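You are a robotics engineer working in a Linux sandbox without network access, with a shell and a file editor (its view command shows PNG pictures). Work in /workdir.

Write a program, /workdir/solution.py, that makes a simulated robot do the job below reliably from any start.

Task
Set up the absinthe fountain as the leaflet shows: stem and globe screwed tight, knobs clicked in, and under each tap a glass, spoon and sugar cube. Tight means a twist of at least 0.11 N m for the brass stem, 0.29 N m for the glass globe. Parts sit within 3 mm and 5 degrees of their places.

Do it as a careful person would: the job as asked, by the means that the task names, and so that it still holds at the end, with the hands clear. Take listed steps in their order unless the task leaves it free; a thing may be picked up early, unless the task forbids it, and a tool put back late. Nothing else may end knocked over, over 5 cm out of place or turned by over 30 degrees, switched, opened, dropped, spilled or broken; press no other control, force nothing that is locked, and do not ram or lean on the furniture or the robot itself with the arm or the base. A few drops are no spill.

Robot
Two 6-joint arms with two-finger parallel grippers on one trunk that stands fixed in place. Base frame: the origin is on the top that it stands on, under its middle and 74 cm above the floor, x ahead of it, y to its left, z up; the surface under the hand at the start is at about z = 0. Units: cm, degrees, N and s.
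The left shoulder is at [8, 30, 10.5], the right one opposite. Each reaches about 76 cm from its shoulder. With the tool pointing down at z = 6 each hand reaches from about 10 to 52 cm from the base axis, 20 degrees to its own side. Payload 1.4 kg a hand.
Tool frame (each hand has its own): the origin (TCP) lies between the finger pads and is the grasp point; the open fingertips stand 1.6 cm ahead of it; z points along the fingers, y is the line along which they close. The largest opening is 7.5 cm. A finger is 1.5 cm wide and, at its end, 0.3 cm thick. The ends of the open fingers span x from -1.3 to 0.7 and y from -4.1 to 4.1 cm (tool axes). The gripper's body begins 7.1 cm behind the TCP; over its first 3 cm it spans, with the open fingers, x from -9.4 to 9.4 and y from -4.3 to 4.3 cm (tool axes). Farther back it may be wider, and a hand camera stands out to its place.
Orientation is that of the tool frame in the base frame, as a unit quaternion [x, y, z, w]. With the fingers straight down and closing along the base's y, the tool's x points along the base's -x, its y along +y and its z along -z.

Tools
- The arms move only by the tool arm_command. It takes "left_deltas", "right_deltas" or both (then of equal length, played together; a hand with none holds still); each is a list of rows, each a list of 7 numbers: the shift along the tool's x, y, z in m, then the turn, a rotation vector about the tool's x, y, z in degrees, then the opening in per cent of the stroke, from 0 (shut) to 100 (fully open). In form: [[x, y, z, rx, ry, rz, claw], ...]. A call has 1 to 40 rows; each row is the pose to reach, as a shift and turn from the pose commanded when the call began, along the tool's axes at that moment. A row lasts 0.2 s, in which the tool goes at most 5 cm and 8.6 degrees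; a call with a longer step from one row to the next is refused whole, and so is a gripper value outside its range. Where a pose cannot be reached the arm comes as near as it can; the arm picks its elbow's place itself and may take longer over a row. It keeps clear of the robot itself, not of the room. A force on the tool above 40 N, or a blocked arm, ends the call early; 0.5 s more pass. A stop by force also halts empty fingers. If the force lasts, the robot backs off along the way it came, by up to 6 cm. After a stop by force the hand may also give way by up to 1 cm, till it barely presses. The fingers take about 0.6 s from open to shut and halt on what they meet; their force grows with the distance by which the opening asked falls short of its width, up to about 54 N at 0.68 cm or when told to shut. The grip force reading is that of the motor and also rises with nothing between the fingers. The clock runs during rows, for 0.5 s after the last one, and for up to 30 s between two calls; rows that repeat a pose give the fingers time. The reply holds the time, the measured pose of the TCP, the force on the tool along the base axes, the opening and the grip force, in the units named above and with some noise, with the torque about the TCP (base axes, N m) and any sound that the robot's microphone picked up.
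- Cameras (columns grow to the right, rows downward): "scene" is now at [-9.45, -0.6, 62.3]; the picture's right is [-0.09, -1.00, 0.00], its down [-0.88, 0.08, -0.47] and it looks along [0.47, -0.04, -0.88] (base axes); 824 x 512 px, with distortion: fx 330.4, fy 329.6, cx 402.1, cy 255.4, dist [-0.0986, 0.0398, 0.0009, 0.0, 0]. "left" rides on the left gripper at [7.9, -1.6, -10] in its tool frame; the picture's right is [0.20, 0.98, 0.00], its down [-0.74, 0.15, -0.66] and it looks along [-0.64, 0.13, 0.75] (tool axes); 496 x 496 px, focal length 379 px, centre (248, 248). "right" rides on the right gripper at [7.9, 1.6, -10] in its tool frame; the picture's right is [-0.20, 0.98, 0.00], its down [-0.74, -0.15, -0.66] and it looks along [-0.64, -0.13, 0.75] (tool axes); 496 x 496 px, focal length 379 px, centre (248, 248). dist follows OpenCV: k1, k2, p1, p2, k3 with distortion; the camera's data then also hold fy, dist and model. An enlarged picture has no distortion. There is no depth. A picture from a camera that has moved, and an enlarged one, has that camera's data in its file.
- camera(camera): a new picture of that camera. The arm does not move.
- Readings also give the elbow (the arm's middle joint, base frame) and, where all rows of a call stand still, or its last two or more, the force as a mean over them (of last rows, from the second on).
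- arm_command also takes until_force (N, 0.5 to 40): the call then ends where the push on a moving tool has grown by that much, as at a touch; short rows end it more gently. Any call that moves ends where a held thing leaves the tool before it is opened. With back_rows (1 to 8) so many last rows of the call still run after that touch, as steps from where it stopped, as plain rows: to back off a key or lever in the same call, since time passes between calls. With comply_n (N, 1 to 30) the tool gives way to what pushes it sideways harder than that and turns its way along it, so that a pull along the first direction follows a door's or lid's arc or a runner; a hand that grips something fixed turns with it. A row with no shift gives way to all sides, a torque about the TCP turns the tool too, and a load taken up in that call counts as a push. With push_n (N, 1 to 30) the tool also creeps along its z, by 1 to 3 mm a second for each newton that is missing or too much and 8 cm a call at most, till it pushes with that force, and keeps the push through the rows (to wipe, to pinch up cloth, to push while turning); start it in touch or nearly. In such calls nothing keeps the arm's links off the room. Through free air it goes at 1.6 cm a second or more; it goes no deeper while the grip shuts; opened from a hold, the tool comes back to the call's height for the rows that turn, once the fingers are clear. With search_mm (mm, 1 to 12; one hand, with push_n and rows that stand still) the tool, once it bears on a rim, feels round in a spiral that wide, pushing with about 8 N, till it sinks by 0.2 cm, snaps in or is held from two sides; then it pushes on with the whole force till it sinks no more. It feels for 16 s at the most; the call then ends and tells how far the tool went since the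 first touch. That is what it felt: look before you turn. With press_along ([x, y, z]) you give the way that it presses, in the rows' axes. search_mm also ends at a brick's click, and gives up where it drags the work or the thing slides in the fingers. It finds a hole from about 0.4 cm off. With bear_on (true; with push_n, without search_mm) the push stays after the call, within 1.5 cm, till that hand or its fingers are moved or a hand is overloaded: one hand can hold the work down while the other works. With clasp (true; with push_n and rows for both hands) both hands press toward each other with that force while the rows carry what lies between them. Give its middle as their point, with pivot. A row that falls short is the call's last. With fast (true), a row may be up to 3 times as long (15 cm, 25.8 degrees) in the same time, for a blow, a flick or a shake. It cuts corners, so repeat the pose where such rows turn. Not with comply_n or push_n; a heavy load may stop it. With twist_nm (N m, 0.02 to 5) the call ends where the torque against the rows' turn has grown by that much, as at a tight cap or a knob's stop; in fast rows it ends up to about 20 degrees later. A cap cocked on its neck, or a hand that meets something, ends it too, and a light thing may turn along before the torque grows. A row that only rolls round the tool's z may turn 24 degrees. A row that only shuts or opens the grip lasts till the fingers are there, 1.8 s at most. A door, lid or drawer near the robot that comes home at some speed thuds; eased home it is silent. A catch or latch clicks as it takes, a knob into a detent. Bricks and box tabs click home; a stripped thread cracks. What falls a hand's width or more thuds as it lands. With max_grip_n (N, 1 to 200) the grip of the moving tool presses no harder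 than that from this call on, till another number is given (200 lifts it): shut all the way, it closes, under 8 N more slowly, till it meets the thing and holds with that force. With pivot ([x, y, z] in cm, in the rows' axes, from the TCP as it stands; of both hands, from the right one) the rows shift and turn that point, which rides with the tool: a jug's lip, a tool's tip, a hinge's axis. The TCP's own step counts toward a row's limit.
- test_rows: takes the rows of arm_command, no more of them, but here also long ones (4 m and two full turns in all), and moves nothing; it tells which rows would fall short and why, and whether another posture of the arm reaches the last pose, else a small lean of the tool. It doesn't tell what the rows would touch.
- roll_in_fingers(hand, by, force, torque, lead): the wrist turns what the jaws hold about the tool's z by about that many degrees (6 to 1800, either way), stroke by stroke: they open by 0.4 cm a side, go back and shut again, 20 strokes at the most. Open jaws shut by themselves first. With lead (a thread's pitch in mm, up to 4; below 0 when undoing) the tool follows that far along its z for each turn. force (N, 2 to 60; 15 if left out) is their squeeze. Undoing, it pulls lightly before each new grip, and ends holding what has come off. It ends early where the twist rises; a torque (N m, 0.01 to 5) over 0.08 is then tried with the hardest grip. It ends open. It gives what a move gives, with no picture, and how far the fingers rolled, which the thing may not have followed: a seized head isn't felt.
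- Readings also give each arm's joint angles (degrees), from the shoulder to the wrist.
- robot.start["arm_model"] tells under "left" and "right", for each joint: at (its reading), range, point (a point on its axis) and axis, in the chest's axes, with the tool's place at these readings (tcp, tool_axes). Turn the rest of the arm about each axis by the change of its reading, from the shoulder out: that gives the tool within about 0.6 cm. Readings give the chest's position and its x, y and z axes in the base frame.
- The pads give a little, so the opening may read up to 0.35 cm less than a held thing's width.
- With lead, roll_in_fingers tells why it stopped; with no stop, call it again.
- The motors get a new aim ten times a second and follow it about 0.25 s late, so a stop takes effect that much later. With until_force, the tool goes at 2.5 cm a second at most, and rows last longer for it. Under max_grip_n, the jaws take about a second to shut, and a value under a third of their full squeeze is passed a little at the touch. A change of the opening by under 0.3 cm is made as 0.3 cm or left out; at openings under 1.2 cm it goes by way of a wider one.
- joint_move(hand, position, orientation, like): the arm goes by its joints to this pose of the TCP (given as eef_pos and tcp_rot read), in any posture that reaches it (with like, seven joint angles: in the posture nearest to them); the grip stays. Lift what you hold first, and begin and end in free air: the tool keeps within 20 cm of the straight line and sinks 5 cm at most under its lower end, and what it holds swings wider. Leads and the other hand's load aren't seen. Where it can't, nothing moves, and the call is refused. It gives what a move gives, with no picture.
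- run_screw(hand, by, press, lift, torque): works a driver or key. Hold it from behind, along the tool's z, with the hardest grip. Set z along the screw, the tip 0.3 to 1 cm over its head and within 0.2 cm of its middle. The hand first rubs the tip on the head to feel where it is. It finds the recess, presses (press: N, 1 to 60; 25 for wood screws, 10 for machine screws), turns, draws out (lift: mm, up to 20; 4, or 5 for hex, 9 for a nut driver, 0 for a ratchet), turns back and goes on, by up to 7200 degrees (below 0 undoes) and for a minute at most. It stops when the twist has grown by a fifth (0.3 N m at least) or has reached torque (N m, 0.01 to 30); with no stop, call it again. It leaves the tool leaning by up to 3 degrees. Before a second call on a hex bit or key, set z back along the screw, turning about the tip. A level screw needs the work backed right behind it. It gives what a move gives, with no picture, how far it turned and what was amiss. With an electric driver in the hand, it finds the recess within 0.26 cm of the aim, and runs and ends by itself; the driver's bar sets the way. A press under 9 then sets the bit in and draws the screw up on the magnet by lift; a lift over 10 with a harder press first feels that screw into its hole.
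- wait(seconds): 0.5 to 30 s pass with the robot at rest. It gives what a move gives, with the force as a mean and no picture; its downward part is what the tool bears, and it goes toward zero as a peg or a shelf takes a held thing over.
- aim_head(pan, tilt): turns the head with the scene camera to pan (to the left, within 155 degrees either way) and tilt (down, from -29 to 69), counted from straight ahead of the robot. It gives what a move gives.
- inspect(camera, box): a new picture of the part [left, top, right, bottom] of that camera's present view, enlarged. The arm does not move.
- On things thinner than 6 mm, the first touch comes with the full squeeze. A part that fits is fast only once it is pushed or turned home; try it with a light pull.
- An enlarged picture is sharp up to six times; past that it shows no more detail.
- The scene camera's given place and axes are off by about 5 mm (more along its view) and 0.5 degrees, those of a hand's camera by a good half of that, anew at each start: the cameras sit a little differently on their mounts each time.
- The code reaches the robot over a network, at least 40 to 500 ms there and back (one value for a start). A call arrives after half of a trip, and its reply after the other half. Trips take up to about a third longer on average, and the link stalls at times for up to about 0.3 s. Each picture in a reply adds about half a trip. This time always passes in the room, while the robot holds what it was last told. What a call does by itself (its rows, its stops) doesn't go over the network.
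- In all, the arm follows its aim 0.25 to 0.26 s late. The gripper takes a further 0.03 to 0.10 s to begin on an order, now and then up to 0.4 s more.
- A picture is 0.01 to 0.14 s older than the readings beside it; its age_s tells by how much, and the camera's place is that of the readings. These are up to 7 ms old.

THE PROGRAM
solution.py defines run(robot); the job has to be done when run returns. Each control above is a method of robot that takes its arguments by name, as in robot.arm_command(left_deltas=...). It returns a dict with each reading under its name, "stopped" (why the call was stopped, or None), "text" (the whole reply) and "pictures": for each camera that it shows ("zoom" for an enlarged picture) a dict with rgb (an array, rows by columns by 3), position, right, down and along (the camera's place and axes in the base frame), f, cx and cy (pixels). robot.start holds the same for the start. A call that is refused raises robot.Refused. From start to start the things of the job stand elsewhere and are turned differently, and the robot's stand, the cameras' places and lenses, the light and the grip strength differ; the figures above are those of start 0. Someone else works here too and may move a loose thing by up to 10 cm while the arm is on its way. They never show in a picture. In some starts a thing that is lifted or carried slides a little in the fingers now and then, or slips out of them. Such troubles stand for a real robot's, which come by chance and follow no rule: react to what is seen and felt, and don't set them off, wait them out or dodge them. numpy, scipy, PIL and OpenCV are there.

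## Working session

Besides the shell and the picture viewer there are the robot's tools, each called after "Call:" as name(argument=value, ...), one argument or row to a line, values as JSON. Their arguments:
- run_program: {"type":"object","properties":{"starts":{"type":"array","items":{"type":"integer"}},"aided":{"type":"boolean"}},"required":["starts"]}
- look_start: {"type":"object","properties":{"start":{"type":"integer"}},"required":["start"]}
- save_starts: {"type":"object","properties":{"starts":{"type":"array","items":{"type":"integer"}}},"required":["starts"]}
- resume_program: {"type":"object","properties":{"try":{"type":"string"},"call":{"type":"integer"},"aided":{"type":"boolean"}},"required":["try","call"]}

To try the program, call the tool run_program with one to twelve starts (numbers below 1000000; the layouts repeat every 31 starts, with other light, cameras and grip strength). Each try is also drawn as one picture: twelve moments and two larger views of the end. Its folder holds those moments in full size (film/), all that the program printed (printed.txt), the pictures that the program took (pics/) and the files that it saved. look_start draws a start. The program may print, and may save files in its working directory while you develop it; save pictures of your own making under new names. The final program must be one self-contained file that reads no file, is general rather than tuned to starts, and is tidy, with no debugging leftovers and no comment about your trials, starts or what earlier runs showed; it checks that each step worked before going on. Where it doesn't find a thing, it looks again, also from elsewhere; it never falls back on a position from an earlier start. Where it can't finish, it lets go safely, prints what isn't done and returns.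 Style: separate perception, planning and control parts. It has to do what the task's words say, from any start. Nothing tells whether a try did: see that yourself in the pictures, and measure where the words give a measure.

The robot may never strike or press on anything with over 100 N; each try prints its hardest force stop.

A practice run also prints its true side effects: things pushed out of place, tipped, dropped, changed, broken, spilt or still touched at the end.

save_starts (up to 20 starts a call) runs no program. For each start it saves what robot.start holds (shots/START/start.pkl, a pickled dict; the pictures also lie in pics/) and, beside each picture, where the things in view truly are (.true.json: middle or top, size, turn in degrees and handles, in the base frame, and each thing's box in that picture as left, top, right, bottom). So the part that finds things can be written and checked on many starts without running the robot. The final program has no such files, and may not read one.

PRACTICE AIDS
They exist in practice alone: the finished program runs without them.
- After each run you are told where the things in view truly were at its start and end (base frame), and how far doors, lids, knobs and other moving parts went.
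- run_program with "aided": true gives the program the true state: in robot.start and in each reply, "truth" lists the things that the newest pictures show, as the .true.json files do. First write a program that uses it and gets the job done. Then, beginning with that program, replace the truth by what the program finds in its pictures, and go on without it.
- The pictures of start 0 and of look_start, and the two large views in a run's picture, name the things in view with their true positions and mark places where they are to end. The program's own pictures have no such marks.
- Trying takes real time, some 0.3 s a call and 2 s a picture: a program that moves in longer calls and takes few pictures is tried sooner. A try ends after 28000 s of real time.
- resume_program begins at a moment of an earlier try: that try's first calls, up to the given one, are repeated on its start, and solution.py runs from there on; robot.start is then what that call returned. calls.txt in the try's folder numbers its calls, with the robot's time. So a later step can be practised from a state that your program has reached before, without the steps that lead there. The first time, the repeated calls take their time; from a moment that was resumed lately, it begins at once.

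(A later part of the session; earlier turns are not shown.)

```bash
cd /workdir && grep -B3 -H "left the tool" runs/0[3-5]*/log.txt | grep -E "left the tool|carry|take|line_up|lower" | cut -c1-230 | head -60; echo; grep -H -E "SETBACK" runs/04[5-9]*/log.txt runs/05*/log.txt | sed -E 's/runs\/|\/log.txt//g' | cut -c1-120
```

```text
runs/042_start2/log.txt-[459] carry left goal[31.3 11.7 16.2]
runs/042_start2/log.txt:[460] stopped: stopped in row 6 (left hand): the held thing left the tool; the commanded pose is now the measured one
runs/042_start2/log.txt-[460]   ^ at fill>insert>bring>carry>travel>follow>rows
runs/042_start2/log.txt:[460] SETBACK the left arm was stopped: stopped in row 6 (left hand): the held thing left the tool; the commanded pose is now the measured one
runs/042_start5/log.txt-[522] take crossarm[ 44.8 -22.9   1.5] left tilt 50 at [ 0.6 -0.6  3.2]
runs/042_start5/log.txt:[534] stopped: stopped in row 5 (left hand): the held thing left the tool; the commanded pose is now the measured one
runs/042_start5/log.txt-[534]   ^ at fill>insert>bring>take>glide>follow>rows
runs/042_start5/log.txt:[534] SETBACK the left arm was stopped: stopped in row 5 (left hand): the held thing left the tool; the commanded pose is now the measured one
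runs/046_start1/log.txt-[665] carry left goal[23.4 -2.5 29.7]
runs/046_start1/log.txt:[666] stopped: stopped in row 6 (left hand): the held thing left the tool; the commanded pose is now the measured one
runs/046_start1/log.txt-[666]   ^ at fill>insert>bring>carry>travel>follow>rows
runs/046_start1/log.txt:[666] SETBACK the left arm was stopped in row 6 (left hand): the held thing left the tool; the commanded pose is now the measured one
runs/047_start10/log.txt:[619] stopped: stopped in row 5 (right hand): the held thing left the tool; the commanded pose is now the measured one
runs/047_start10/log.txt-[619]   ^ at fill>insert>bring>take>glide>follow>rows
runs/047_start10/log.txt:[619] SETBACK the right arm was stopped in row 5 (right hand): the held thing left the tool; the commanded pose is now the measured one
runs/047_start7/log.txt-[212] carry right goal[ 32.8 -28.3   2.1]
runs/047_start7/log.txt:[213] stopped: stopped in row 6 (right hand): the held thing left the tool; the commanded pose is now the measured one
runs/047_start7/log.txt-[213]   ^ at fill>insert>bring>carry>travel>follow>rows
runs/047_start7/log.txt:[213] SETBACK the right arm was stopped in row 6 (right hand): the held thing left the tool; the commanded pose is now the measured one
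runs/049_start10/log.txt-[249] carry left goal[31.3 12.2  2.1]
runs/049_start10/log.txt:[250] stopped: stopped in row 5 (left hand): the held thing left the tool; the commanded pose is now the measured one
runs/050_start14/log.txt:[459] stopped: stopped in row 5 (right hand): the held thing left the tool; the commanded pose is now the measured one

046_start1:[52] SETBACK the fingers shut to 2.74 cm, which is not the stem's width
046_start1:[405] SETBACK the right arm has no clear way
046_start1:[666] SETBACK the left arm was stopped in row 6 (left hand): the held thing left the tool; the commanded pose
046_start2:[601] SETBACK the globe did not go in
046_start2:[626] SETBACK the globe did not go in
046_start4:[433] SETBACK a straight move is out of reach
046_start5:[722] SETBACK the cube cannot be reached
046_start5:[722] SETBACK the cube cannot be reached
046_start5:[722] SETBACK the cube cannot be reached
046_start5:[722] SETBACK the cube cannot be reached
046_start5:[722] SETBACK the cube cannot be reached
046_start5:[722] SETBACK the cube cannot be reached
046_start5:[722] SETBACK the cube cannot be reached
046_start5:[722] SETBACK the cube cannot be reached
046_start6:[373] SETBACK the cube is not quite in its place
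046_start6:[376] SETBACK the cube is not where it was
046_start6:[403] SETBACK the cube is not where it was
046_start6:[452] SETBACK no way was found to bring the cube to its place
046_start6:[452] SETBACK no way was found to bring the cube to its place
046_start6:[452] SETBACK no way was found to bring the cube to its place
046_start6:[452] SETBACK no way was found to bring the cube to its place
046_start6:[452] SETBACK no way was found to bring the cube to its place
047_start10:[311] SETBACK the spoon is not quite in its place
047_start10:[438] SETBACK the cube is not quite in its place
047_start10:[509] SETBACK the cube is not quite in its place
047_start10:[548] SETBACK the cube is not quite in its place
047_start10:[619] SETBACK the right arm was stopped in row 5 (right hand): the held thing left the tool; the commanded p
047_start10:[671] SETBACK the cube cannot be reached
047_start10:[671] SETBACK the cube cannot be reached
047_start10:[671] SETBACK the cube cannot be reached
047_start10:[671] SETBACK the cube cannot be reached
047_start10:[671] SETBACK the cube cannot be reached
047_start10:[671] SETBACK the cube cannot be reached
047_start11:[450] SETBACK the cube cannot be reached
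047_start11:[450] SETBACK the cube cannot be reached
047_start11:[450] SETBACK the cube cannot be reached
047_start11:[450] SETBACK the cube cannot be reached
047_start11:[450] SETBACK the cube cannot be reached
047_start11:[450] SETBACK the cube cannot be reached
047_start11:[450] SETBACK the cube cannot be reached
047_start11:[450] SETBACK the cube cannot be reached
047_start11:[453] SETBACK the knob is not where it was
047_start11:[455] SETBACK no way was found to bring the knob to its place
047_start11:[455] SETBACK no way was found to bring the knob to its place
047_start11:[455] SETBACK no way was found to bring the knob to its place
047_start11:[455] SETBACK no way was found to bring the knob to its place
047_start11:[455] SETBACK no way was found to bring the knob to its place
047_start11:[455] SETBACK no way was found to bring the knob to its place
047_start11:[455] SETBACK no way was found to bring the knob to its place
047_start6:[302] SETBACK the cube is not where it was
047_start6:[473] SETBACK the left hand did not get there
047_start6:[476] SETBACK no way was found to bring the cube to its place
047_start6:[479] SETBACK no way was found to bring the cube to its place
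047_start6:[482] SETBACK no way was found to bring the cube to its place
047_start6:[484] SETBACK no way was found to bring the cube to its place
047_start6:[486] SETBACK no way was found to bring the cube to its place
047_start6:[488] SETBACK no way was found to bring the cube to its place
047_start7:[213] SETBACK the right arm was stopped in row 6 (right hand): the held thing left the tool; the commanded po
047_start7:[215] SETBACK the glass has left the hand
047_start7:[236] SETBACK the right hand did not get there
047_start7:[243] SETBACK the right hand did not get there
047_start7:[250] SETBACK the right hand did not get there
047_start7:[257] SETBACK the right hand did not get there
047_start7:[264] SETBACK the right hand did not get there
047_start7:[271] SETBACK the right hand did not get there
047_start8:[545] SETBACK the knob could not be lined up
047_start9:[388] SETBACK the cube is not quite in its place
049_start10:[250] SETBACK the glass is not where it was
049_start10:[314] SETBACK the glass is not quite in its place
049_start11:[543] SETBACK a straight move is out of reach
049_start12:[398] SETBACK the cube is not quite in its place
049_start12:[622] SETBACK the globe is not where it was
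049_start13:[511] SETBACK no cube was found
049_start13:[569] SETBACK no cube was found
049_start13:[627] SETBACK no cube was found
049_start13:[682] SETBACK no cube was found
049_start13:[741] SETBACK no cube was found
049_start13:[803] SETBACK no cube was found
049_start13:[863] SETBACK no cube was found
049_start13:[924] SETBACK no cube was found
049_start14:[384] SETBACK the spoon is not quite in its place
049_start14:[726] SETBACK no knob was found
049_start14:[791] SETBACK no knob was found
049_start14:[848] SETBACK no knob was found
049_start14:[907] SETBACK no knob was found
049_start14:[967] SETBACK no knob was found
049_start14:[1025] SETBACK no knob was found
049_start14:[1089] SETBACK no knob was found
049_start14:[1152] SETBACK no knob was found
049_start3:[385] SETBACK the cube is not quite in its place
049_start3:[683] SETBACK the globe did not go in
049_start6:[63] SETBACK the base is not where it was
049_start6:[69] SETBACK no way was found to bring the stem to its place
049_start6:[87] SETBACK no way was found to bring the stem to its place
049_start6:[87] SETBACK no way was found to bring the stem to its place
049_start6:[87] SETBACK no way was found to bring the stem to its place
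049_start6:[87] SETBACK no way was found to bring the stem to its place
049_start6:[87] SETBACK no way was found to bring the stem to its place
049_start6:[87] SETBACK no way was found to bring the stem to its place
049_start7:[327] SETBACK the cube is not quite in its place
049_start7:[373] SETBACK the cube is not seen in the hand
050_start14:[243] SETBACK the left arm met something
050_start14:[459] SETBACK the crossarm is not where it was
050_start6:[342] SETBACK the cube is not quite in its place
```

```bash
cd /workdir && cat src/20_shapes.py | sed -n 1,405p
```

```text
# ------------------------------------------------------------------------------------------------
# Shapes
# ------------------------------------------------------------------------------------------------

# How the inside of an outline differs from what lies round it, as weights on log(R, G, B).
# Without weights it may be lighter or darker.
TINTS = {
    "none": (0.0, 0.0, 0.0),
    "brass": (0.45, 0.45, -0.9),
    "green": (-0.75, 0.85, -0.1),
    "white": (0.0, 0.35, 0.65),
    "sugar": (0.0, 0.0, 0.0),
    "steel": (-0.7, 0.1, 0.9),
    "clear": (-0.8, 0.0, 0.8),
    "dark": (-0.6, -0.4, -0.1),
    "wood": (0.7, 0.4, -0.4),
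}
TINT_INDEX = {name: i for i, name in enumerate(TINTS)}
TINT_TABLE = np.array(list(TINTS.values()))
COMPASS = unit([way for way in itertools.product((-1, 0, 1), repeat=3) if any(way)])


class Convex:
    """A convex solid, kept as half spaces."""

    def __init__(self, points, clear=False):
        hull, self.clear = ConvexHull(points), clear
        self.corners = hull.points[hull.vertices]
        self.planes = np.unique(hull.equations.round(4), axis=0)
        bevels = np.column_stack([COMPASS, -(self.corners @ COMPASS.T).max(0)])
        self.bevelled = np.vstack([self.planes, bevels]).T
        self.centre = (self.corners.min(0) + self.corners.max(0)) / 2
        self.radius = norm(self.corners - self.centre).max()

    def hides(self, points, eye):
        """Which of the points lie behind this solid as seen from the eye."""
        rays = eye - points
        along = np.clip(((self.centre - points) * rays).sum(1) / (rays * rays).sum(1), 0, 1)
        hidden = norm(points + along[:, None] * rays - self.centre) < self.radius
        if hidden.any():
            height = points[hidden] @ self.planes[:, :3].T + self.planes[:, 3] + 0.03
            rate = rays[hidden] @ self.planes[:, :3].T
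            rate[np.abs(rate) < 1e-9] = 1e-9
            enter = np.where(rate < 0, -height / rate, 0).max(1)
            leave = np.where(rate > 0, -height / rate, 1).min(1)
            hidden[hidden] = np.maximum(enter, 0) < np.minimum(leave, 1)
        return hidden


def box_corners(x, y, z):
    return np.array(list(itertools.product(x, y, z)), float)


def rod(a, b, radius, far_radius=None, sides=10):
    """Corners of a many-sided rod from a to b."""
    a, b = np.array(a, float), np.array(b, float)
    axis = unit(b - a)
    u = unit(np.cross(axis, [1, 0, 0] if abs(axis[0]) < 0.9 else [0, 1, 0]))
    angle = np.arange(sides) * 2 * np.pi / sides
    ring = np.outer(np.cos(angle), u) + np.outer(np.sin(angle), np.cross(axis, u))
    return np.vstack([a + radius * ring, b + (radius if far_radius is None else far_radius) * ring])


class Shape:
    """A rigid shape: its edges, its turned surfaces and the convex solids that fill it."""

    def __init__(self, spacing=0.12):
        self.spacing = spacing
        self.edges = np.zeros((0, 14))   # point, tangent, two face normals, tint, kind
        self.lathes = []
        self.solids = []

    def _add_edges(self, points, tangent, first, second, tint, kind):
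        columns = [np.broadcast_to(c, points.shape) for c in (points, tangent, first, second)]
        tail = np.broadcast_to([TINT_INDEX[tint], kind], (len(points), 2))
        self.edges = np.vstack([self.edges, np.hstack(columns + [tail])])

    def _add_line(self, a, b, first, second, tint, kind):
        count = round(norm(b - a) / self.spacing)
        if count:
            share = (np.arange(count)[:, None] + 0.5) / count
            self._add_edges(a + share * (b - a), unit(b - a), first, second, tint, kind)

    def solid(self, points, clear=False):
        self.solids.append(Convex(points, clear))
        return self

    def lathe(self, profile, tint, at=np.eye(4), filled=True, ends=True):
        """A turned surface. The (radius, height) profile runs upward along the outside."""
        profile = np.array(profile, float)
        self.lathes.append((profile, at, TINT_INDEX[tint]))
        steps = unit(np.diff(profile, axis=0))
        normals = np.column_stack([steps[:, 1], -steps[:, 0]])
        for i in range(1, len(profile) - 1) if ends else ():
            (radius, height), before, after = profile[i], normals[i - 1], normals[i]
            convex = before[0] * after[1] - before[1] * after[0] > 0
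            sharp = before @ after < math.cos(math.radians(50))
            angle = np.linspace(0, 2 * np.pi, max(12, int(6.3 * radius / self.spacing)), False)
            out = np.column_stack([np.cos(angle), np.sin(angle), 0 * angle])
            turned = [v @ at[:3, :3].T for v in (np.cross(UP, out), before[0] * out + before[1] * UP,
                                                 after[0] * out + after[1] * UP)]
            if convex or sharp:
                self._add_edges(apply(at, radius * out + height * UP), *turned, tint,
                                convex + 2 * sharp)
        for (r0, z0), (r1, z1) in zip(profile, profile[1:]) if filled else ():
            if z1 > z0 + 0.05:
                self.solid(apply(at, rod([0, 0, z0], [0, 0, z1], max(r0, 0.01), max(r1, 0.01), 12)), tint == "clear")
        return self

    def plate(self, outline, low, high, tint):
        """A flat piece with a counter-clockwise outline, or a slot with a clockwise one."""
        ring = np.column_stack([outline, np.zeros(len(outline))])
        sides = np.cross(unit(np.roll(ring, -1, 0) - ring), UP)
        for a, b, side, before in zip(ring, np.roll(ring, -1, 0), sides, np.roll(sides, 1, 0)):
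            self._add_line(a + high * UP, b + high * UP, side, UP, tint, 3)
            self._add_line(a + low * UP, b + low * UP, side, -UP, tint, 3)
            self._add_line(a + low * UP, a + high * UP, side, before, tint, 3)
        return self

    def block(self, points, tint):
        """The convex body round the points."""
        hull = ConvexHull(points)
        for i, (corners, others) in enumerate(zip(hull.simplices, hull.neighbors)):
            for k, j in enumerate(others):
                first, second = hull.equations[i, :3], hull.equations[j, :3]
                if j > i and first @ second < 0.9999:
                    a, b = hull.points[np.delete(corners, k)]
                    self._add_line(a, b, first, second, tint, 1 + 2 * (first @ second < 0.6))
        return self.solid(points)

    def loft(self, sections, tint):
        """A body through counter-clockwise cross sections, given from its root to its free end."""
        sections = np.array(sections, float)
        for low, high in zip(sections, sections[1:]):
            across = np.roll(low + high, -1, 0) - (low + high)
            sides = unit(np.cross(across, high - low + np.roll(high - low, -1, 0)))
            for a, b, side, before in zip(low, high, sides, np.roll(sides, 1, 0)):
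                self._add_line(a, b, side, before, tint, 1)
            self.solid(np.vstack([low, high]))
        for a, b, side in zip(high, np.roll(high, -1, 0), sides):
            self._add_line(a, b, side, UP, tint, 1)
        return self

    def corners(self):
        return np.vstack([solid.corners for solid in self.solids])

    def bounds(self):
        return np.array([self.corners.min(0), self.corners.max(0)])

    def skin(self):
        """Points spread thinly through the shape."""
        points = np.vstack([self.corners] + [(s.corners[:, None] * k + s.corners * (1 - k)).reshape(-1, 3)
                                             for s in self.solids for k in (0.25, 0.5)])
        cell = max(0.8, min(self.bounds[1] - self.bounds[0]) / 4)
        return points[np.unique(np.round(points / cell), axis=0, return_index=True)[1]]

    def distance(self, points):
        """From points to the shape; never more than the true distance, and below zero inside."""
        return np.min([(points @ s.bevelled[:3] + s.bevelled[3]).max(-1) for s in self.solids], 0)

    def outline(self, eye):
        """Edges as seen from the eye: points, tangents, outward ways, tints, and which are rims."""
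        e = self.edges
        sight = eye - e[:, :3]
        first, second = (sight * e[:, 6:9]).sum(1) > 0, (sight * e[:, 9:12]).sum(1) > 0
        rim = (first != second) & (e[:, 13] % 2 == 1)
        keep = rim | (first & second & (e[:, 13] >= 2))
        e = e[keep]
        rows = [np.column_stack([e[:, :6], e[:, 6:9] + e[:, 9:12], e[:, 12], rim[keep]])]
        for profile, at, tint in self.lathes:
            x, y, z = apply(inverse(at), eye)
            for a, b in zip(profile, profile[1:]):
                count = round(norm(b - a) / self.spacing)
                nr, nz = unit([b[1] - a[1], a[0] - b[0]])
                if not count or nr < 0.05:
                    continue
                cosine = (a[0] - nz / nr * (z - a[1])) / max(math.hypot(x, y), 1e-6)
                for side in (1, -1) if abs(cosine) < 1 else ():
                    angle = math.atan2(y, x) + side * math.acos(cosine)
                    plane = np.array([[math.cos(angle), math.sin(angle), 0], UP]) @ at[:3, :3].T
                    row = np.empty((count, 11))
                    share = (np.arange(count)[:, None] + 0.5) / count
                    row[:, :3] = (a + share * (b - a)) @ plane + at[:3, 3]
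                    row[:, 3:] = [*(unit(b - a) @ plane), *(np.array([nr, nz]) @ plane), tint, 1]
                    rows.append(row)
        return np.vstack(rows)


def mirrored(half):
    """Counter-clockwise outline from its right half, given from the bottom up."""
    return half + [(-x, y) for x, y in reversed(half)]


def rounded_box(x, y, z, radius):
    inner = box_corners(*[(a + radius, b - radius) for a, b in (x, y, z)])
    return (inner[:, None] + radius * COMPASS).reshape(-1, 3)


SLAB_TOP, BOSS_TOP, STUD_TOP = 2.12, 4.0, 5.1  # heights on the base
RING_X = 9.8                                   # rings, from the base's middle
STEM_COLLAR, STEM_TOP = 12.25, 16.3
HUB_HEIGHT, SOCKET_X, SOCKET_TOP = 3.0, 7.5, 2.4
KNOB_PIN, KNOB_HEIGHT = 1.4, 3.6
GLASS_HEIGHT, GLOBE_HEIGHT, LID_PLUG = 10.05, 11.2, 0.7
SPOON_THICKNESS, CUBE_SIZE = 0.2, 1.6
REST_HEIGHT, DISH_FLOOR = 1.6, 0.4


def base_shape():
    top = SLAB_TOP
    shape = Shape(0.2).block(rounded_box((-14, 14), (-5.75, 5.75), (0.3, top), 0.2), "white")
    shape.lathe([(0, top), (3.58, top), (3.58, 2.4), (1.82, 3.18), (1.6, BOSS_TOP), (0, BOSS_TOP)], "brass")
    shape.lathe([(0.35, BOSS_TOP), (0.35, STUD_TOP), (0, STUD_TOP)], "brass")
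    for x in (-RING_X, RING_X):
        shape.lathe([(2.9, top), (3.2, top), (3.2, 2.5), (2.9, 2.5), (2.9, top), (3.2, top)], "brass",
                    shift(x, 0, 0), filled=False)
    return shape


def stem_shape():
    return Shape().lathe([(0, 0), (1.58, 0), (1.49, 1.35), (0.89, 2.25), (1.22, 5.1), (1.21, 9.5),
                          (0.88, 11.05), (1.47, 11.77), (1.47, STEM_COLLAR), (0.58, STEM_COLLAR),
                          (0.58, 15.1), (0.36, 15.25), (0.36, STEM_TOP), (0, STEM_TOP)], "brass")


def crossarm_shape():
    shape = Shape().lathe([(0, 0), (1.64, 0), (1.64, HUB_HEIGHT), (0.61, HUB_HEIGHT), (0.61, 2.5)], "brass")
    for turn in (rot_z(0), rot_z(180)):
        shape.lathe([(0, 0.2), (0.55, 0.2), (0.99, 0.6), (0.99, SOCKET_TOP), (0.46, SOCKET_TOP),
                     (0.46, 2)], "brass", turn @ shift(SOCKET_X, 0, 0))
        tube = turn @ shift(0, 0, 1.2) @ rot_y(90)
        shape.lathe([(0.48, 1.6), (0.48, SOCKET_X - 1)], "brass", tube, ends=False)
        shape.lathe([(0.28, SOCKET_X + 1), (0.28, 9.5)], "brass", tube, ends=False)
        shape.lathe([(0, 0.25), (0.28, 0.25), (0.28, 0.9)], "brass", turn @ shift(RING_X, 0, 0))
    return shape


def knob_shape():
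    shape = Shape(0.06)
    shape.lathe([(0, 0), (0.28, 0), (0.38, 0.17), (0.38, KNOB_PIN), (0.78, KNOB_PIN), (0.78, 1.8),
                 (0.7, 1.8)], "brass")
    return shape.lathe([(0.7, 1.8), (0.87, 2.15), (0.86, 3.3), (0.65, 3.55), (0, KNOB_HEIGHT)], "green")


def glass_shape():
    return Shape().lathe([(0, 0), (2.48, 0), (2.48, 0.3), (0.76, 0.92), (0.72, 2.5), (1.18, 3.3),
                          (1.87, 4.1), (2.1, 5.5), (2.5, 7.8), (2.9, GLASS_HEIGHT),
                          (0, GLASS_HEIGHT)], "green")


def globe_shape():
    shape = Shape().lathe([(0, 0), (2.12, 0), (1.9, 1.6), (1.5, 1.6)], "brass")
    shape.lathe([(1.9, 1.6), (3.1, 2.2), (3.9, 2.9), (4.3, 3.6), (4.77, 5.4), (4.72, 6.3), (4.15, 7.9),
                 (3.5, 8.5), (2.54, 9.2), (2.54, 9.7)], "clear")
    return shape.lathe([(2.5, 9.7), (2.68, 9.7), (2.68, GLOBE_HEIGHT), (0, GLOBE_HEIGHT)], "brass")


def lid_shape():
    return Shape(0.1).lathe([(0, 0), (2.22, 0), (2.22, LID_PLUG), (2.8, LID_PLUG), (2.8, 1.0),
                             (1.7, 1.7), (0.5, 2.1), (0.78, 2.55), (0.75, 3.5), (0.54, 3.8), (0, 3.8)],
                            "brass")


def spoon_shape():
    """The origin is under the middle of the slots; the tip points along y."""
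    handle = [(0.3, -8.92), (0.54, -8.6), (0.4, -4.0)]
    blade = [(0.4, -4.0), (1.7, -3.1), (1.78, -2.7), (1.52, 2.4), (1.35, 2.8), (0.15, 4.17)]
    shape = Shape(0.1).plate(mirrored(handle + blade[1:]), 0, SPOON_THICKNESS, "steel")
    for x, y in itertools.product((-0.9, 0, 0.9), (-1.8, -0.1, 1.6)):
        slot = [(x - 0.13, y - 0.6), (x - 0.13, y + 0.6), (x + 0.13, y + 0.6), (x + 0.13, y - 0.6)]
        shape.plate(slot, SPOON_THICKNESS - 0.01, SPOON_THICKNESS, "none")
    for half in (handle, blade):
        shape.solid([(x, y, z) for x, y in mirrored(half) for z in (0, SPOON_THICKNESS)])
    return shape


def cube_shape():
    return Shape(0.08).block(box_corners((-0.78, 0.78), (-0.78, 0.78), (0.02, 1.58)), "sugar")


def rest_shape():
    shape = Shape(0.15).block(box_corners((-3.4, 3.4), (-0.5, 0.5), (0, 0.8)), "wood")
    for x in (-3.9, 3.9):
        shape.block(box_corners((x - 0.5, x + 0.5), (-4.8, 4.8), (0, REST_HEIGHT)), "wood")
    return shape


def dish_shape():
    half = [(4.3, -3.35), (4.75, -3.2), (4.95, -2.7), (4.95, 2.7), (4.75, 3.2), (4.3, 3.35)]
    shape = Shape(0.15).plate(mirrored(half), 0.1, 0.7, "dark")
    shape.solid([(x, y, z) for x, y in mirrored(half) for z in (0.1, DISH_FLOOR)])
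    for side in (1, -1):
        shape.solid(box_corners((-4.3, 4.3), (2.9 * side, 3.35 * side), (0.1, 0.7)))
        shape.solid(box_corners((4.5 * side, 4.95 * side), (-2.7, 2.7), (0.1, 0.7)))
    return shape


def leaflet_shape():
    """The board faces toward -x; the origin is under the middle of its lower edge."""
    shape = Shape(0.5).block([(x, y, z) for x, z in ((0, 0.2), (0.2, 0.1), (12.4, 26.5), (12.6, 26.4))
                              for y in (-21, 21)], "white")
    return shape.solid([(x, y, z) for x, z in ((1, 0), (19.3, 0), (13, 26)) for y in (-20.8, 20.8)])


def pick_block_shape():
    """Only its top stands out from the table."""
    shape = Shape(0.25).plate(mirrored([(10, -2.25), (10, 2.25)]), 2.5, 2.6, "wood")
    return shape.solid(box_corners((-10, 10), (-2.25, 2.25), (2.5, 2.6)))


SHAPES = {"base": base_shape(), "stem": stem_shape(), "crossarm": crossarm_shape(),
          "knob": knob_shape(), "glass": glass_shape(), "globe": globe_shape(), "lid": lid_shape(),
          "spoon": spoon_shape(), "cube": cube_shape(), "rest": rest_shape(), "dish": dish_shape(),
          "block": Shape(0.15).block(box_corners((-5, 5), (-1.8, 1.8), (0, 2)), "wood"),
          "stand": Shape(0.3).block(box_corners((-13.5, 13.5), (-3.5, 3.5), (0, 3.2)), "dark"),
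          "leaflet": leaflet_shape(), "pick block": pick_block_shape()}

# What is kept clear of round things that are larger than their outlines.
BULK = {"pick block": Shape().solid(box_corners((-10.3, 10.3), (-2.5, 2.5), (0, 2.6)))
        .solid(box_corners((-9, 9), (-1.2, 1.2), (2.6, 13.2)))}

PARTS = {"stem": 1, "glass": 2, "spoon": 2, "cube": 2, "crossarm": 1, "knob": 2, "globe": 1, "lid": 1}

# The turns about its axis that leave each thing looking the same; round things go by ten degrees.
TURNS = {kind: rot_z(np.arange(0, 360, {"stem": 10, "glass": 10, "knob": 10, "globe": 10, "lid": 10, "cube": 90,
                                        "spoon": 360, "leaflet": 360}.get(kind, 180))) for kind in SHAPES}


def resting_poses(shape, leans):
    """Poses in which a shape lies on the table, on the faces of its hull nearest to these leans."""
    planes, poses = ConvexHull(shape.corners).equations, []
    for degrees in leans:
        down = -rot_y(degrees)[2, :3]
        down = planes[(planes[:, :3] @ down).argmax(), :3]
        pose = rot_y(math.degrees(math.atan2(math.hypot(*down[:2]), -down[2])))
        middle = apply(pose, shape.bounds.mean(0))
        poses.append(shift(-middle[0], -middle[1], -apply(pose, shape.corners)[:, 2].min()) @ pose)
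    return poses


# How each thing may lie on the table; the first way is the usual one.
RESTS = {kind: [np.eye(4)] for kind in SHAPES} | {kind: resting_poses(SHAPES[kind], leans) for kind, leans in {
    "stem": (90, 0), "knob": (90,), "glass": (0, 90)}.items()}
RESTS["spoon"].insert(0, shift(0, 0, REST_HEIGHT))

# The heights at which things lie on other things.
FLOORS = {"base": SLAB_TOP, "dish": DISH_FLOOR}

# Cross sections of a finger in the tool frame: z, the two limits of x, and the two limits of y
# counted from the gripping face.
FINGER = np.array([[-6.5, 0.78, -9.4, 0.6, 2.7], [-5, 0.78, -6.7, 0.42, 2.3], [-3, 0.79, -4.41, 0.19, 1.47],
                   [-1.5, 0.8, -3.08, 0.1, 0.8], [0, 0.76, -1.72, 0.01, 0.53], [1, 0.76, -0.85, 0, 0.34],
                   [1.6, 0.7, -0.35, 0.01, 0.28]])
OPENING = 7.5


@functools.cache
def fingers_shape(width):
    shape = Shape(0.1)
    for side in (1, -1):
        shape.loft([[(x, side * (width / 2 + y), z) for x, y in ((a, c), (a, d), (b, d), (b, c))][::side]
                    for z, a, b, c, d in FINGER[1:]], "dark")
    return shape


@functools.cache
def finger_balls(width):
    """Balls (x, y, z, radius) that fill both fingers."""
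    balls = []
    for z in (1.45, 1.0, 0.5, -0.1, -0.9, -1.8, -2.9, -4.1, -5.2, -6.3):
        front, back, inner, outer = (np.interp(z, FINGER[:, 0], FINGER[:, i]) for i in range(1, 5))
        radius = (outer - inner) / 2
        for x in np.linspace(front - radius, back + radius, int((front - back) / (3.2 * radius)) + 1):
            balls += [(x, side * (width / 2 + inner + radius), z, radius) for side in (1, -1)]
    return np.array(balls)


def hand_balls(side):
    """Balls that fill the gripper's body, its motor and its camera."""
    body = [(x, y, -7.8, 1.8) for x in (-8.2, -5.6, -3, -0.4) for y in (-4, -1.4, 1.4, 4)]
    motor = [(-4.4, 0, z, 3.6) for z in (-11.5, -14.5, -17.5, -20)] + [(-8.3, 0, -10.2, 2)]
    stalk = [(x, -0.15 * side * (x + 2), -12.3, 1.1) for x in (0.5, 2.8, 5.1)]
    return np.array(body + motor + stalk + [(8.7, -1.75 * side, -11.3, 2.5)])


PALM = Shape().solid(box_corners((-9.4, 0.9), (-5, 5), (-9, -6.2))).solid(rod((-4.4, 0, -9), (-4.4, 0, -20), 3.2))


def lens_mount_shape(side):
    shape = Shape().solid(rod((-1.6, 0, -12.5), (7, -1.5 * side, -12), 0.7))
    return shape.solid(rod((8.7, -1.75 * side, -13.2), (8.7, -1.75 * side, -9.8), 2))


# The links of an arm as rods in their own frames: link, one end, the other end, radius.
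LINKS = [(1, (0, 0, 0), (0, 0, 26.4), 4.1), (2, (-6, 0, 3), (-6, 0, 24.5), 3.9),
         (2, (0, -1.7, 0), (0, 1.7, 0), 4.4), (2, (-6, -1.7, 1.5), (-6, 1.7, 1.5), 4.2),
         (3, (0, 0, 0), (0, 0, 7.4), 4.3), (3, (-4.5, 0, 6.6), (-8, 0, 7), 4.1)]
# The robot keeps its hands out of this space round an arm's foot.
GUARD = Shape().solid(rounded_box((-7, 5), (-11.2, 11.2), (-13, -3.5), 1)).solid(rod((0, 0, -5), (0, 0, 5), 6, sides=16))
PEDESTAL = Shape().solid(rod((0, 0, -10.5), (0, 0, 4), 5.5)).solid(box_corners((-6, 6), (-10, 10), (-10.5, -9)))
```

```bash
cd /workdir && for x in "042_start2 458 470" "046_start1 664 680" "047_start10 617 630" "047_start7 210 225" "049_start10 247 262" "050_start14 456 470"; do set -- $x; echo "== $1"; W=170 ./lg.sh $1 $2 $3 'agree|fit |revise|REVIEW|TRUE|\^ at' | head -16; done; cat src/35_search.py
```

```text
== 042_start2
[459] carry left goal[31.3 11.7 16.2]
[460] stopped: stopped in row 6 (left hand): the held thing left the tool; the commanded pose is now the measured one
[460] SETBACK the left arm was stopped: stopped in row 6 (left hand): the held thing left the tool; the commanded pose is now the measured one
[460] let_go left
[462] == PLACE crossarm cpu 76
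[462] look again ['crossarm']
[464]    cand crossarm 0.87 [ 28.8 -19.9   1.5]
[464] still missing []
[464] park right
[464] take crossarm[ 28.8 -19.9   1.5] left tilt 34 at [0.4 0.4 3.4]
[464] reach crossarm[ 28.8 -19.9   1.5] left tilt 34 at [0.4 0.4 3.4] 
== 046_start1
[665] carry left goal[23.4 -2.5 29.7]
[666] stopped: stopped in row 6 (left hand): the held thing left the tool; the commanded pose is now the measured one
[666] SETBACK the left arm was stopped in row 6 (left hand): the held thing left the tool; the commanded pose is now the measured one
[666] let_go left
[668] == PLACE lid cpu 132
[668] look again ['lid']
[670]    cand lid 0.91 [41.6 21.6  1.9]
[670] still missing []
[670] park right
[670] take lid[41.6 21.6  1.9] left tilt 48 at [-0.7  0.1  3.8]
[670] reach lid[41.6 21.6  1.9] left tilt 48 at [-0.7  0.1  3.8] 
[679]    width 1.48
== 047_start10
[618]    width 3.36
[619] stopped: stopped in row 5 (right hand): the held thing left the tool; the commanded pose is now the measured one
[619] SETBACK the right arm was stopped in row 5 (right hand): the held thing left the tool; the commanded pose is now the measured one
[619] let_go right
[621] == PLACE crossarm cpu 139
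[621] look again ['crossarm']
[623]    cand crossarm 0.70 [ 46.1 -33.    1.5]
[623] still missing []
[623] park left
[623] take crossarm[ 46.1 -33.    1.5] right tilt 34 at [ 0.6 -0.2  3.4]
[623] reach crossarm[ 46.1 -33.    1.5] right tilt 34 at [ 0.6 -0.2  3.4] 
[629]    width 3.36
== 047_start7
[212] carry right goal[ 32.8 -28.3   2.1]
[213] stopped: stopped in row 6 (right hand): the held thing left the tool; the commanded pose is now the measured one
[213] SETBACK the right arm was stopped in row 6 (right hand): the held thing left the tool; the commanded pose is now the measured one
[213] rise right 3.00
[214] == PLACE glass cpu 55
[214] carry right goal[ 32.8 -28.3   2.1]
[215] line_up right goal[ 32.8 -28.3   2.1] 0.70 
[215] SETBACK the glass has left the hand
[215] let_go right
[217] == PLACE glass cpu 55
[217] look again ['glass']
[218] rise left 
[218] park left
[218] rise right 
[219] park right
[223]    cand glass 0.73 [ 10.  -13.9   2.7]
== 049_start10
[249] carry left goal[31.3 12.2  2.1]
[250] stopped: stopped in row 5 (left hand): the held thing left the tool; the commanded pose is now the measured one
[250] SETBACK the glass is not where it was
[250] let_go left
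[253]
[253] == PLACE glass cpu 80
[253] look again ['glass']
[255]    cand glass 0.69 [25.6 21.6  5. ]
[255] still missing []
[255] park left
[256] take glass[25.6 21.6  5. ] right tilt 36 at [0. 0. 9.]
[256] reach glass[25.6 21.6  5. ] right tilt 36 at [0. 0. 9.] 
== 050_start14
[458]    width 3.36
[459] stopped: stopped in row 5 (right hand): the held thing left the tool; the commanded pose is now the measured one
[459] SETBACK the crossarm is not where it was
[459] let_go right
[464]
[464] == PLACE crossarm cpu 122
[464] look again ['crossarm']
[468]    cand crossarm 0.54 [ 33.2 -27.5   1.5]
[468]    cand crossarm 0.19 [ 25.4 -25.9   1.5]
[468] still missing []
[468] park left
[468] take crossarm[ 33.2 -27.5   1.5] right tilt 34 at [ 0.3 -0.5  3.4]
[468] reach crossarm[ 33.2 -27.5   1.5] right tilt 34 at [ 0.3 -0.5  3.4] 


# ------------------------------------------------------------------------------------------------
# Perception: searching pictures for things
# ------------------------------------------------------------------------------------------------

def ramp(value, none, full):
    return np.clip((value - none) / (full - none), 0, 1)


def table_colour(view):
    """The table's colour in a view: the middle one of the brownish colours."""
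    colours = np.log(view.blurred(0.7)[::4, ::4].reshape(-1, 3) + 8)
    red, yellow = -np.diff(colours).T
    brown = (red > 0.12) & (yellow > 0.1) & (yellow < 2 * red)
    return np.median(colours[brown] if brown.mean() > 0.03 else colours, 0)


def tint_maps(view, table):
    """How much each pixel looks like each tint, "none" being the bare table.

    Colours count from the table's, so that the light and the camera's cast drop out.
    """
    level = np.log(view.blurred(0.7) + 8) - table
    light, red, yellow = level.mean(2), level[..., 0] - level[..., 1], level[..., 1] - level[..., 2]
    grey = ramp(red, -0.08, -0.16) * ramp(yellow, -0.06, -0.15)
    greenish = ramp(red + 0.15 * light, -0.13, -0.22)
    maps = {"none": ramp(np.abs(red), 0.16, 0.11) * ramp(np.abs(yellow), 0.18, 0.13) * ramp(light, -0.9, -0.6),
            "brass": ramp(yellow - 0.9 * red, 0.16, 0.28) * (1 - greenish),
            "green": greenish * ramp(yellow, -0.09, -0.02),
            "white": grey * ramp(light, -0.1, 0.3),
            "sugar": grey * ramp(light, -0.1, 0.3),
            "steel": grey * ramp(light, -0.3, 0),
            "clear": ramp(red, -0.06, -0.13) * ramp(yellow, 0, -0.08) * ramp(light, 0.7, 0.5),
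            "dark": grey * ramp(light, 0.1, -0.15),
            "wood": ramp(yellow, 0.06, 0.13) * ramp(red, -0.03, 0.02) * ramp(yellow, 0.38, 0.28)}
    return np.array([maps[name] for name in TINTS])


def tint_at(maps, tints, pixels):
    columns, rows = np.moveaxis(pixels.astype(int), -1, 0)
    kept_rows, kept_columns = rows.clip(0, maps.shape[1] - 1), columns.clip(0, maps.shape[2] - 1)
    return maps[tints, kept_rows, kept_columns] * (kept_rows == rows) * (kept_columns == columns)


def grain(kind):
    """The step in which a thing's place is searched for."""
    return 0.8 if kind == "globe" else max(0.45, np.ptp(SHAPES[kind].bounds, axis=0).max() / 32)


@functools.cache
def silhouette(kind, toward_eye):
    """Points just inside and just outside a thing's silhouette as seen from afar, and the tints inside."""
    sight = unit(toward_eye)
    rows = SHAPES[kind].outline(200 * sight)
    rows = rows[rows[:, 10] > 0]
    rows = rows[np.linspace(0, len(rows) - 1, 90).astype(int)]
    across = unit(np.cross(rows[:, 3:6], sight))
    across *= grain(kind) * np.sign((across * rows[:, 6:9]).sum(1, keepdims=True))
    inner, outer = rows[:, :3] - 0.7 * across, rows[:, :3] + 1.1 * across
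    bare = ~hidden_by([Thing(kind, Frame())], outer - 50 * sight, 1e4 * sight)
    return np.array([inner[bare], outer[bare]]), rows[bare, 9].astype(int)


def contrasts(view, maps, kind, pose, shifts):
    """How well the colours show a thing's silhouette when it is shifted from a pose by each of the shifts."""
    eye = apply(inverse(pose), view.frame.world[:3, 3] - shifts.mean(0)) - SHAPES[kind].bounds.mean(0)
    probes, tints = silhouette(kind, tuple(np.round(7 * unit(eye))))
    scores, alive = np.zeros(len(shifts)), np.arange(len(shifts))
    for every in (6, 1):
        pixels = view.project(apply(pose, probes[:, ::every]) + shifts[alive, None, None])[0]
        inner, outer = np.moveaxis(tint_at(maps, tints[::every], pixels), 1, 0)
        scores[alive] = (inner * (1 - 0.9 * outer)).mean(1)
        alive = np.flatnonzero(scores > 0.2)
    return scores


def floor_under(spots, things):
    """The height on which a part would lie at each spot."""
    heights = np.zeros(len(spots))
    for thing in things:
        if thing.kind in FLOORS:
            local = apply(inverse(thing.pose), spots)[:, :2]
            heights[(np.abs(local) < thing.shape.bounds[1, :2]).all(1)] = FLOORS[thing.kind]
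    return heights


def sightings(view, maps, kind, attitudes, area, known, count=6):
    """The likeliest poses at which a view may show a thing. The area is given by two corners."""
    shape, step, eye, found = SHAPES[kind], grain(kind), view.frame.world[:3, 3], []
    spots = np.stack(np.meshgrid(*[np.arange(*limits, step) for limits in np.transpose(area)], 0), -1).reshape(-1, 3)
    spots[:, 2] = floor_under(spots, known) if kind in PARTS and kind != "spoon" else 0
    main_tint = np.bincount(silhouette(kind, (3, 3, 6))[1]).argmax()
    blur = max(0.6, 0.3 * np.median(np.ptp(shape.bounds, axis=0))) * view.f / norm(eye - spots.mean(0))
    nearby = cv2.GaussianBlur(maps[main_tint], (0, 0), blur)[None]
    for attitude in attitudes:
        middles = spots + apply(attitude, shape.bounds.mean(0))
        chosen = np.flatnonzero(tint_at(nearby, 0, view.project(middles)[0]) > 0.1)
        chosen = chosen[~hidden_by(view.blockers, middles[chosen], eye)]
        for thing in known:
            chosen = chosen[thing.shape.distance(apply(inverse(thing.pose), middles[chosen])) > -0.1]
        period = 360 // len(TURNS[kind]) if abs(attitude[2, 2]) > 0.99 else 360
        turn = min(70 * step / norm(apply(attitude, shape.corners)[:, :2]).max(), 20)
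        poses = rot_z(np.arange(0, period, turn)) @ attitude
        cells = np.unique(np.round(4 * unit(eye - middles[chosen])), axis=0, return_inverse=True)[1].ravel()
        for cell in np.unique(cells):
            shifts = spots[chosen[cells == cell]]
            scores = np.array([contrasts(view, maps, kind, pose, shifts) for pose in poses])
            for i, j in zip(*np.unravel_index(np.argsort(-scores, axis=None)[:150], scores.shape)):
                if scores[i, j] > 0.25:
                    found.append((scores[i, j], Thing(kind, Frame(shift(*shifts[j]) @ poses[i]))))
    kept, passed = [], []
    for _, thing in sorted(found, key=lambda item: -item[0]):
        if len(kept) < count and not any(alike(kind, thing.pose, pose, 6 * step, 50) for pose in passed):
            passed.append(thing.pose)
            kept += [] if intrudes(thing, known, 1 + step) else [thing]
    return kept


def intrudes(thing, others, depth):
    """Whether a thing and another would stick into each other, by this depth or with a good part."""
    for other in others:
        apart = norm(other.middle - thing.middle)
        for a, b in ((thing, other), (other, thing)) if apart < 45 else ():
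            gaps = b.shape.distance(apply(inverse(b.pose) @ a.pose, a.shape.skin))
            if gaps.min() < -depth or (gaps < -0.1 * depth).mean() > 0.3 or (a.kind == b.kind and apart < 1.4):
                return True
    return False


def misfit(kind, pose, goal):
    """Distance and angle between two poses of a thing, leaving out turns that change nothing."""
    middle = SHAPES[kind].bounds.mean(0)
    if len(TURNS[kind]) > 4:
        angle = lean(inverse(goal) @ pose)
    else:
        angle = min(gap(pose, goal @ turn)[1] for turn in TURNS[kind])
    return norm(apply(pose, middle) - apply(goal, middle)), angle


def alike(kind, pose, other, distance, angle):
    apart, turned = misfit(kind, pose, other)
    return apart < distance and turned < angle


def likeness(view, maps, thing, others):
    """How well a view shows a thing: by its colours, and by edges all round it with the right tint inside."""
    trace, eye = Trace(view, thing, others), view.frame.world[:3, 3]
    if not trace.usable or trace.visible < 0.4:
        return 0.0
    trace.find_edges(4 * trace.noise + 2)
    points, step = trace.points(), 0.6 * grain(thing.kind)
    pixels, across = view.project(points)[0], max(1.5, step * trace.scale) * trace.normals
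    beside = points + step * trace.normals @ view.frame.world[:3, :2].T
    bare = trace.rim & ~hidden_by([thing], beside + 30 * unit(beside - eye), eye)
    tinted = tint_at(maps, trace.tints, pixels - across) * (1 - 0.7 * tint_at(maps, trace.tints, pixels + 1.6 * across))
    scores = trace.misses(1.2 * trace.noise)[1] * (0.25 + 0.75 * tinted)
    sides = np.argsort(np.arctan2(*(pixels - pixels.mean(0))[bare].T))
    if len(sides) < 10:
        return 0.0
    worst = min(scores[bare][side].mean() for side in np.array_split(sides, 5))
    edges = scores[bare].mean() * (0.7 + 0.3 * min(1, 2.5 * worst)) * min(1, 0.5 + 0.7 * trace.visible)
    return (edges + contrasts(view, maps, thing.kind, thing.pose, np.zeros((1, 3)))[0]) / 2
```

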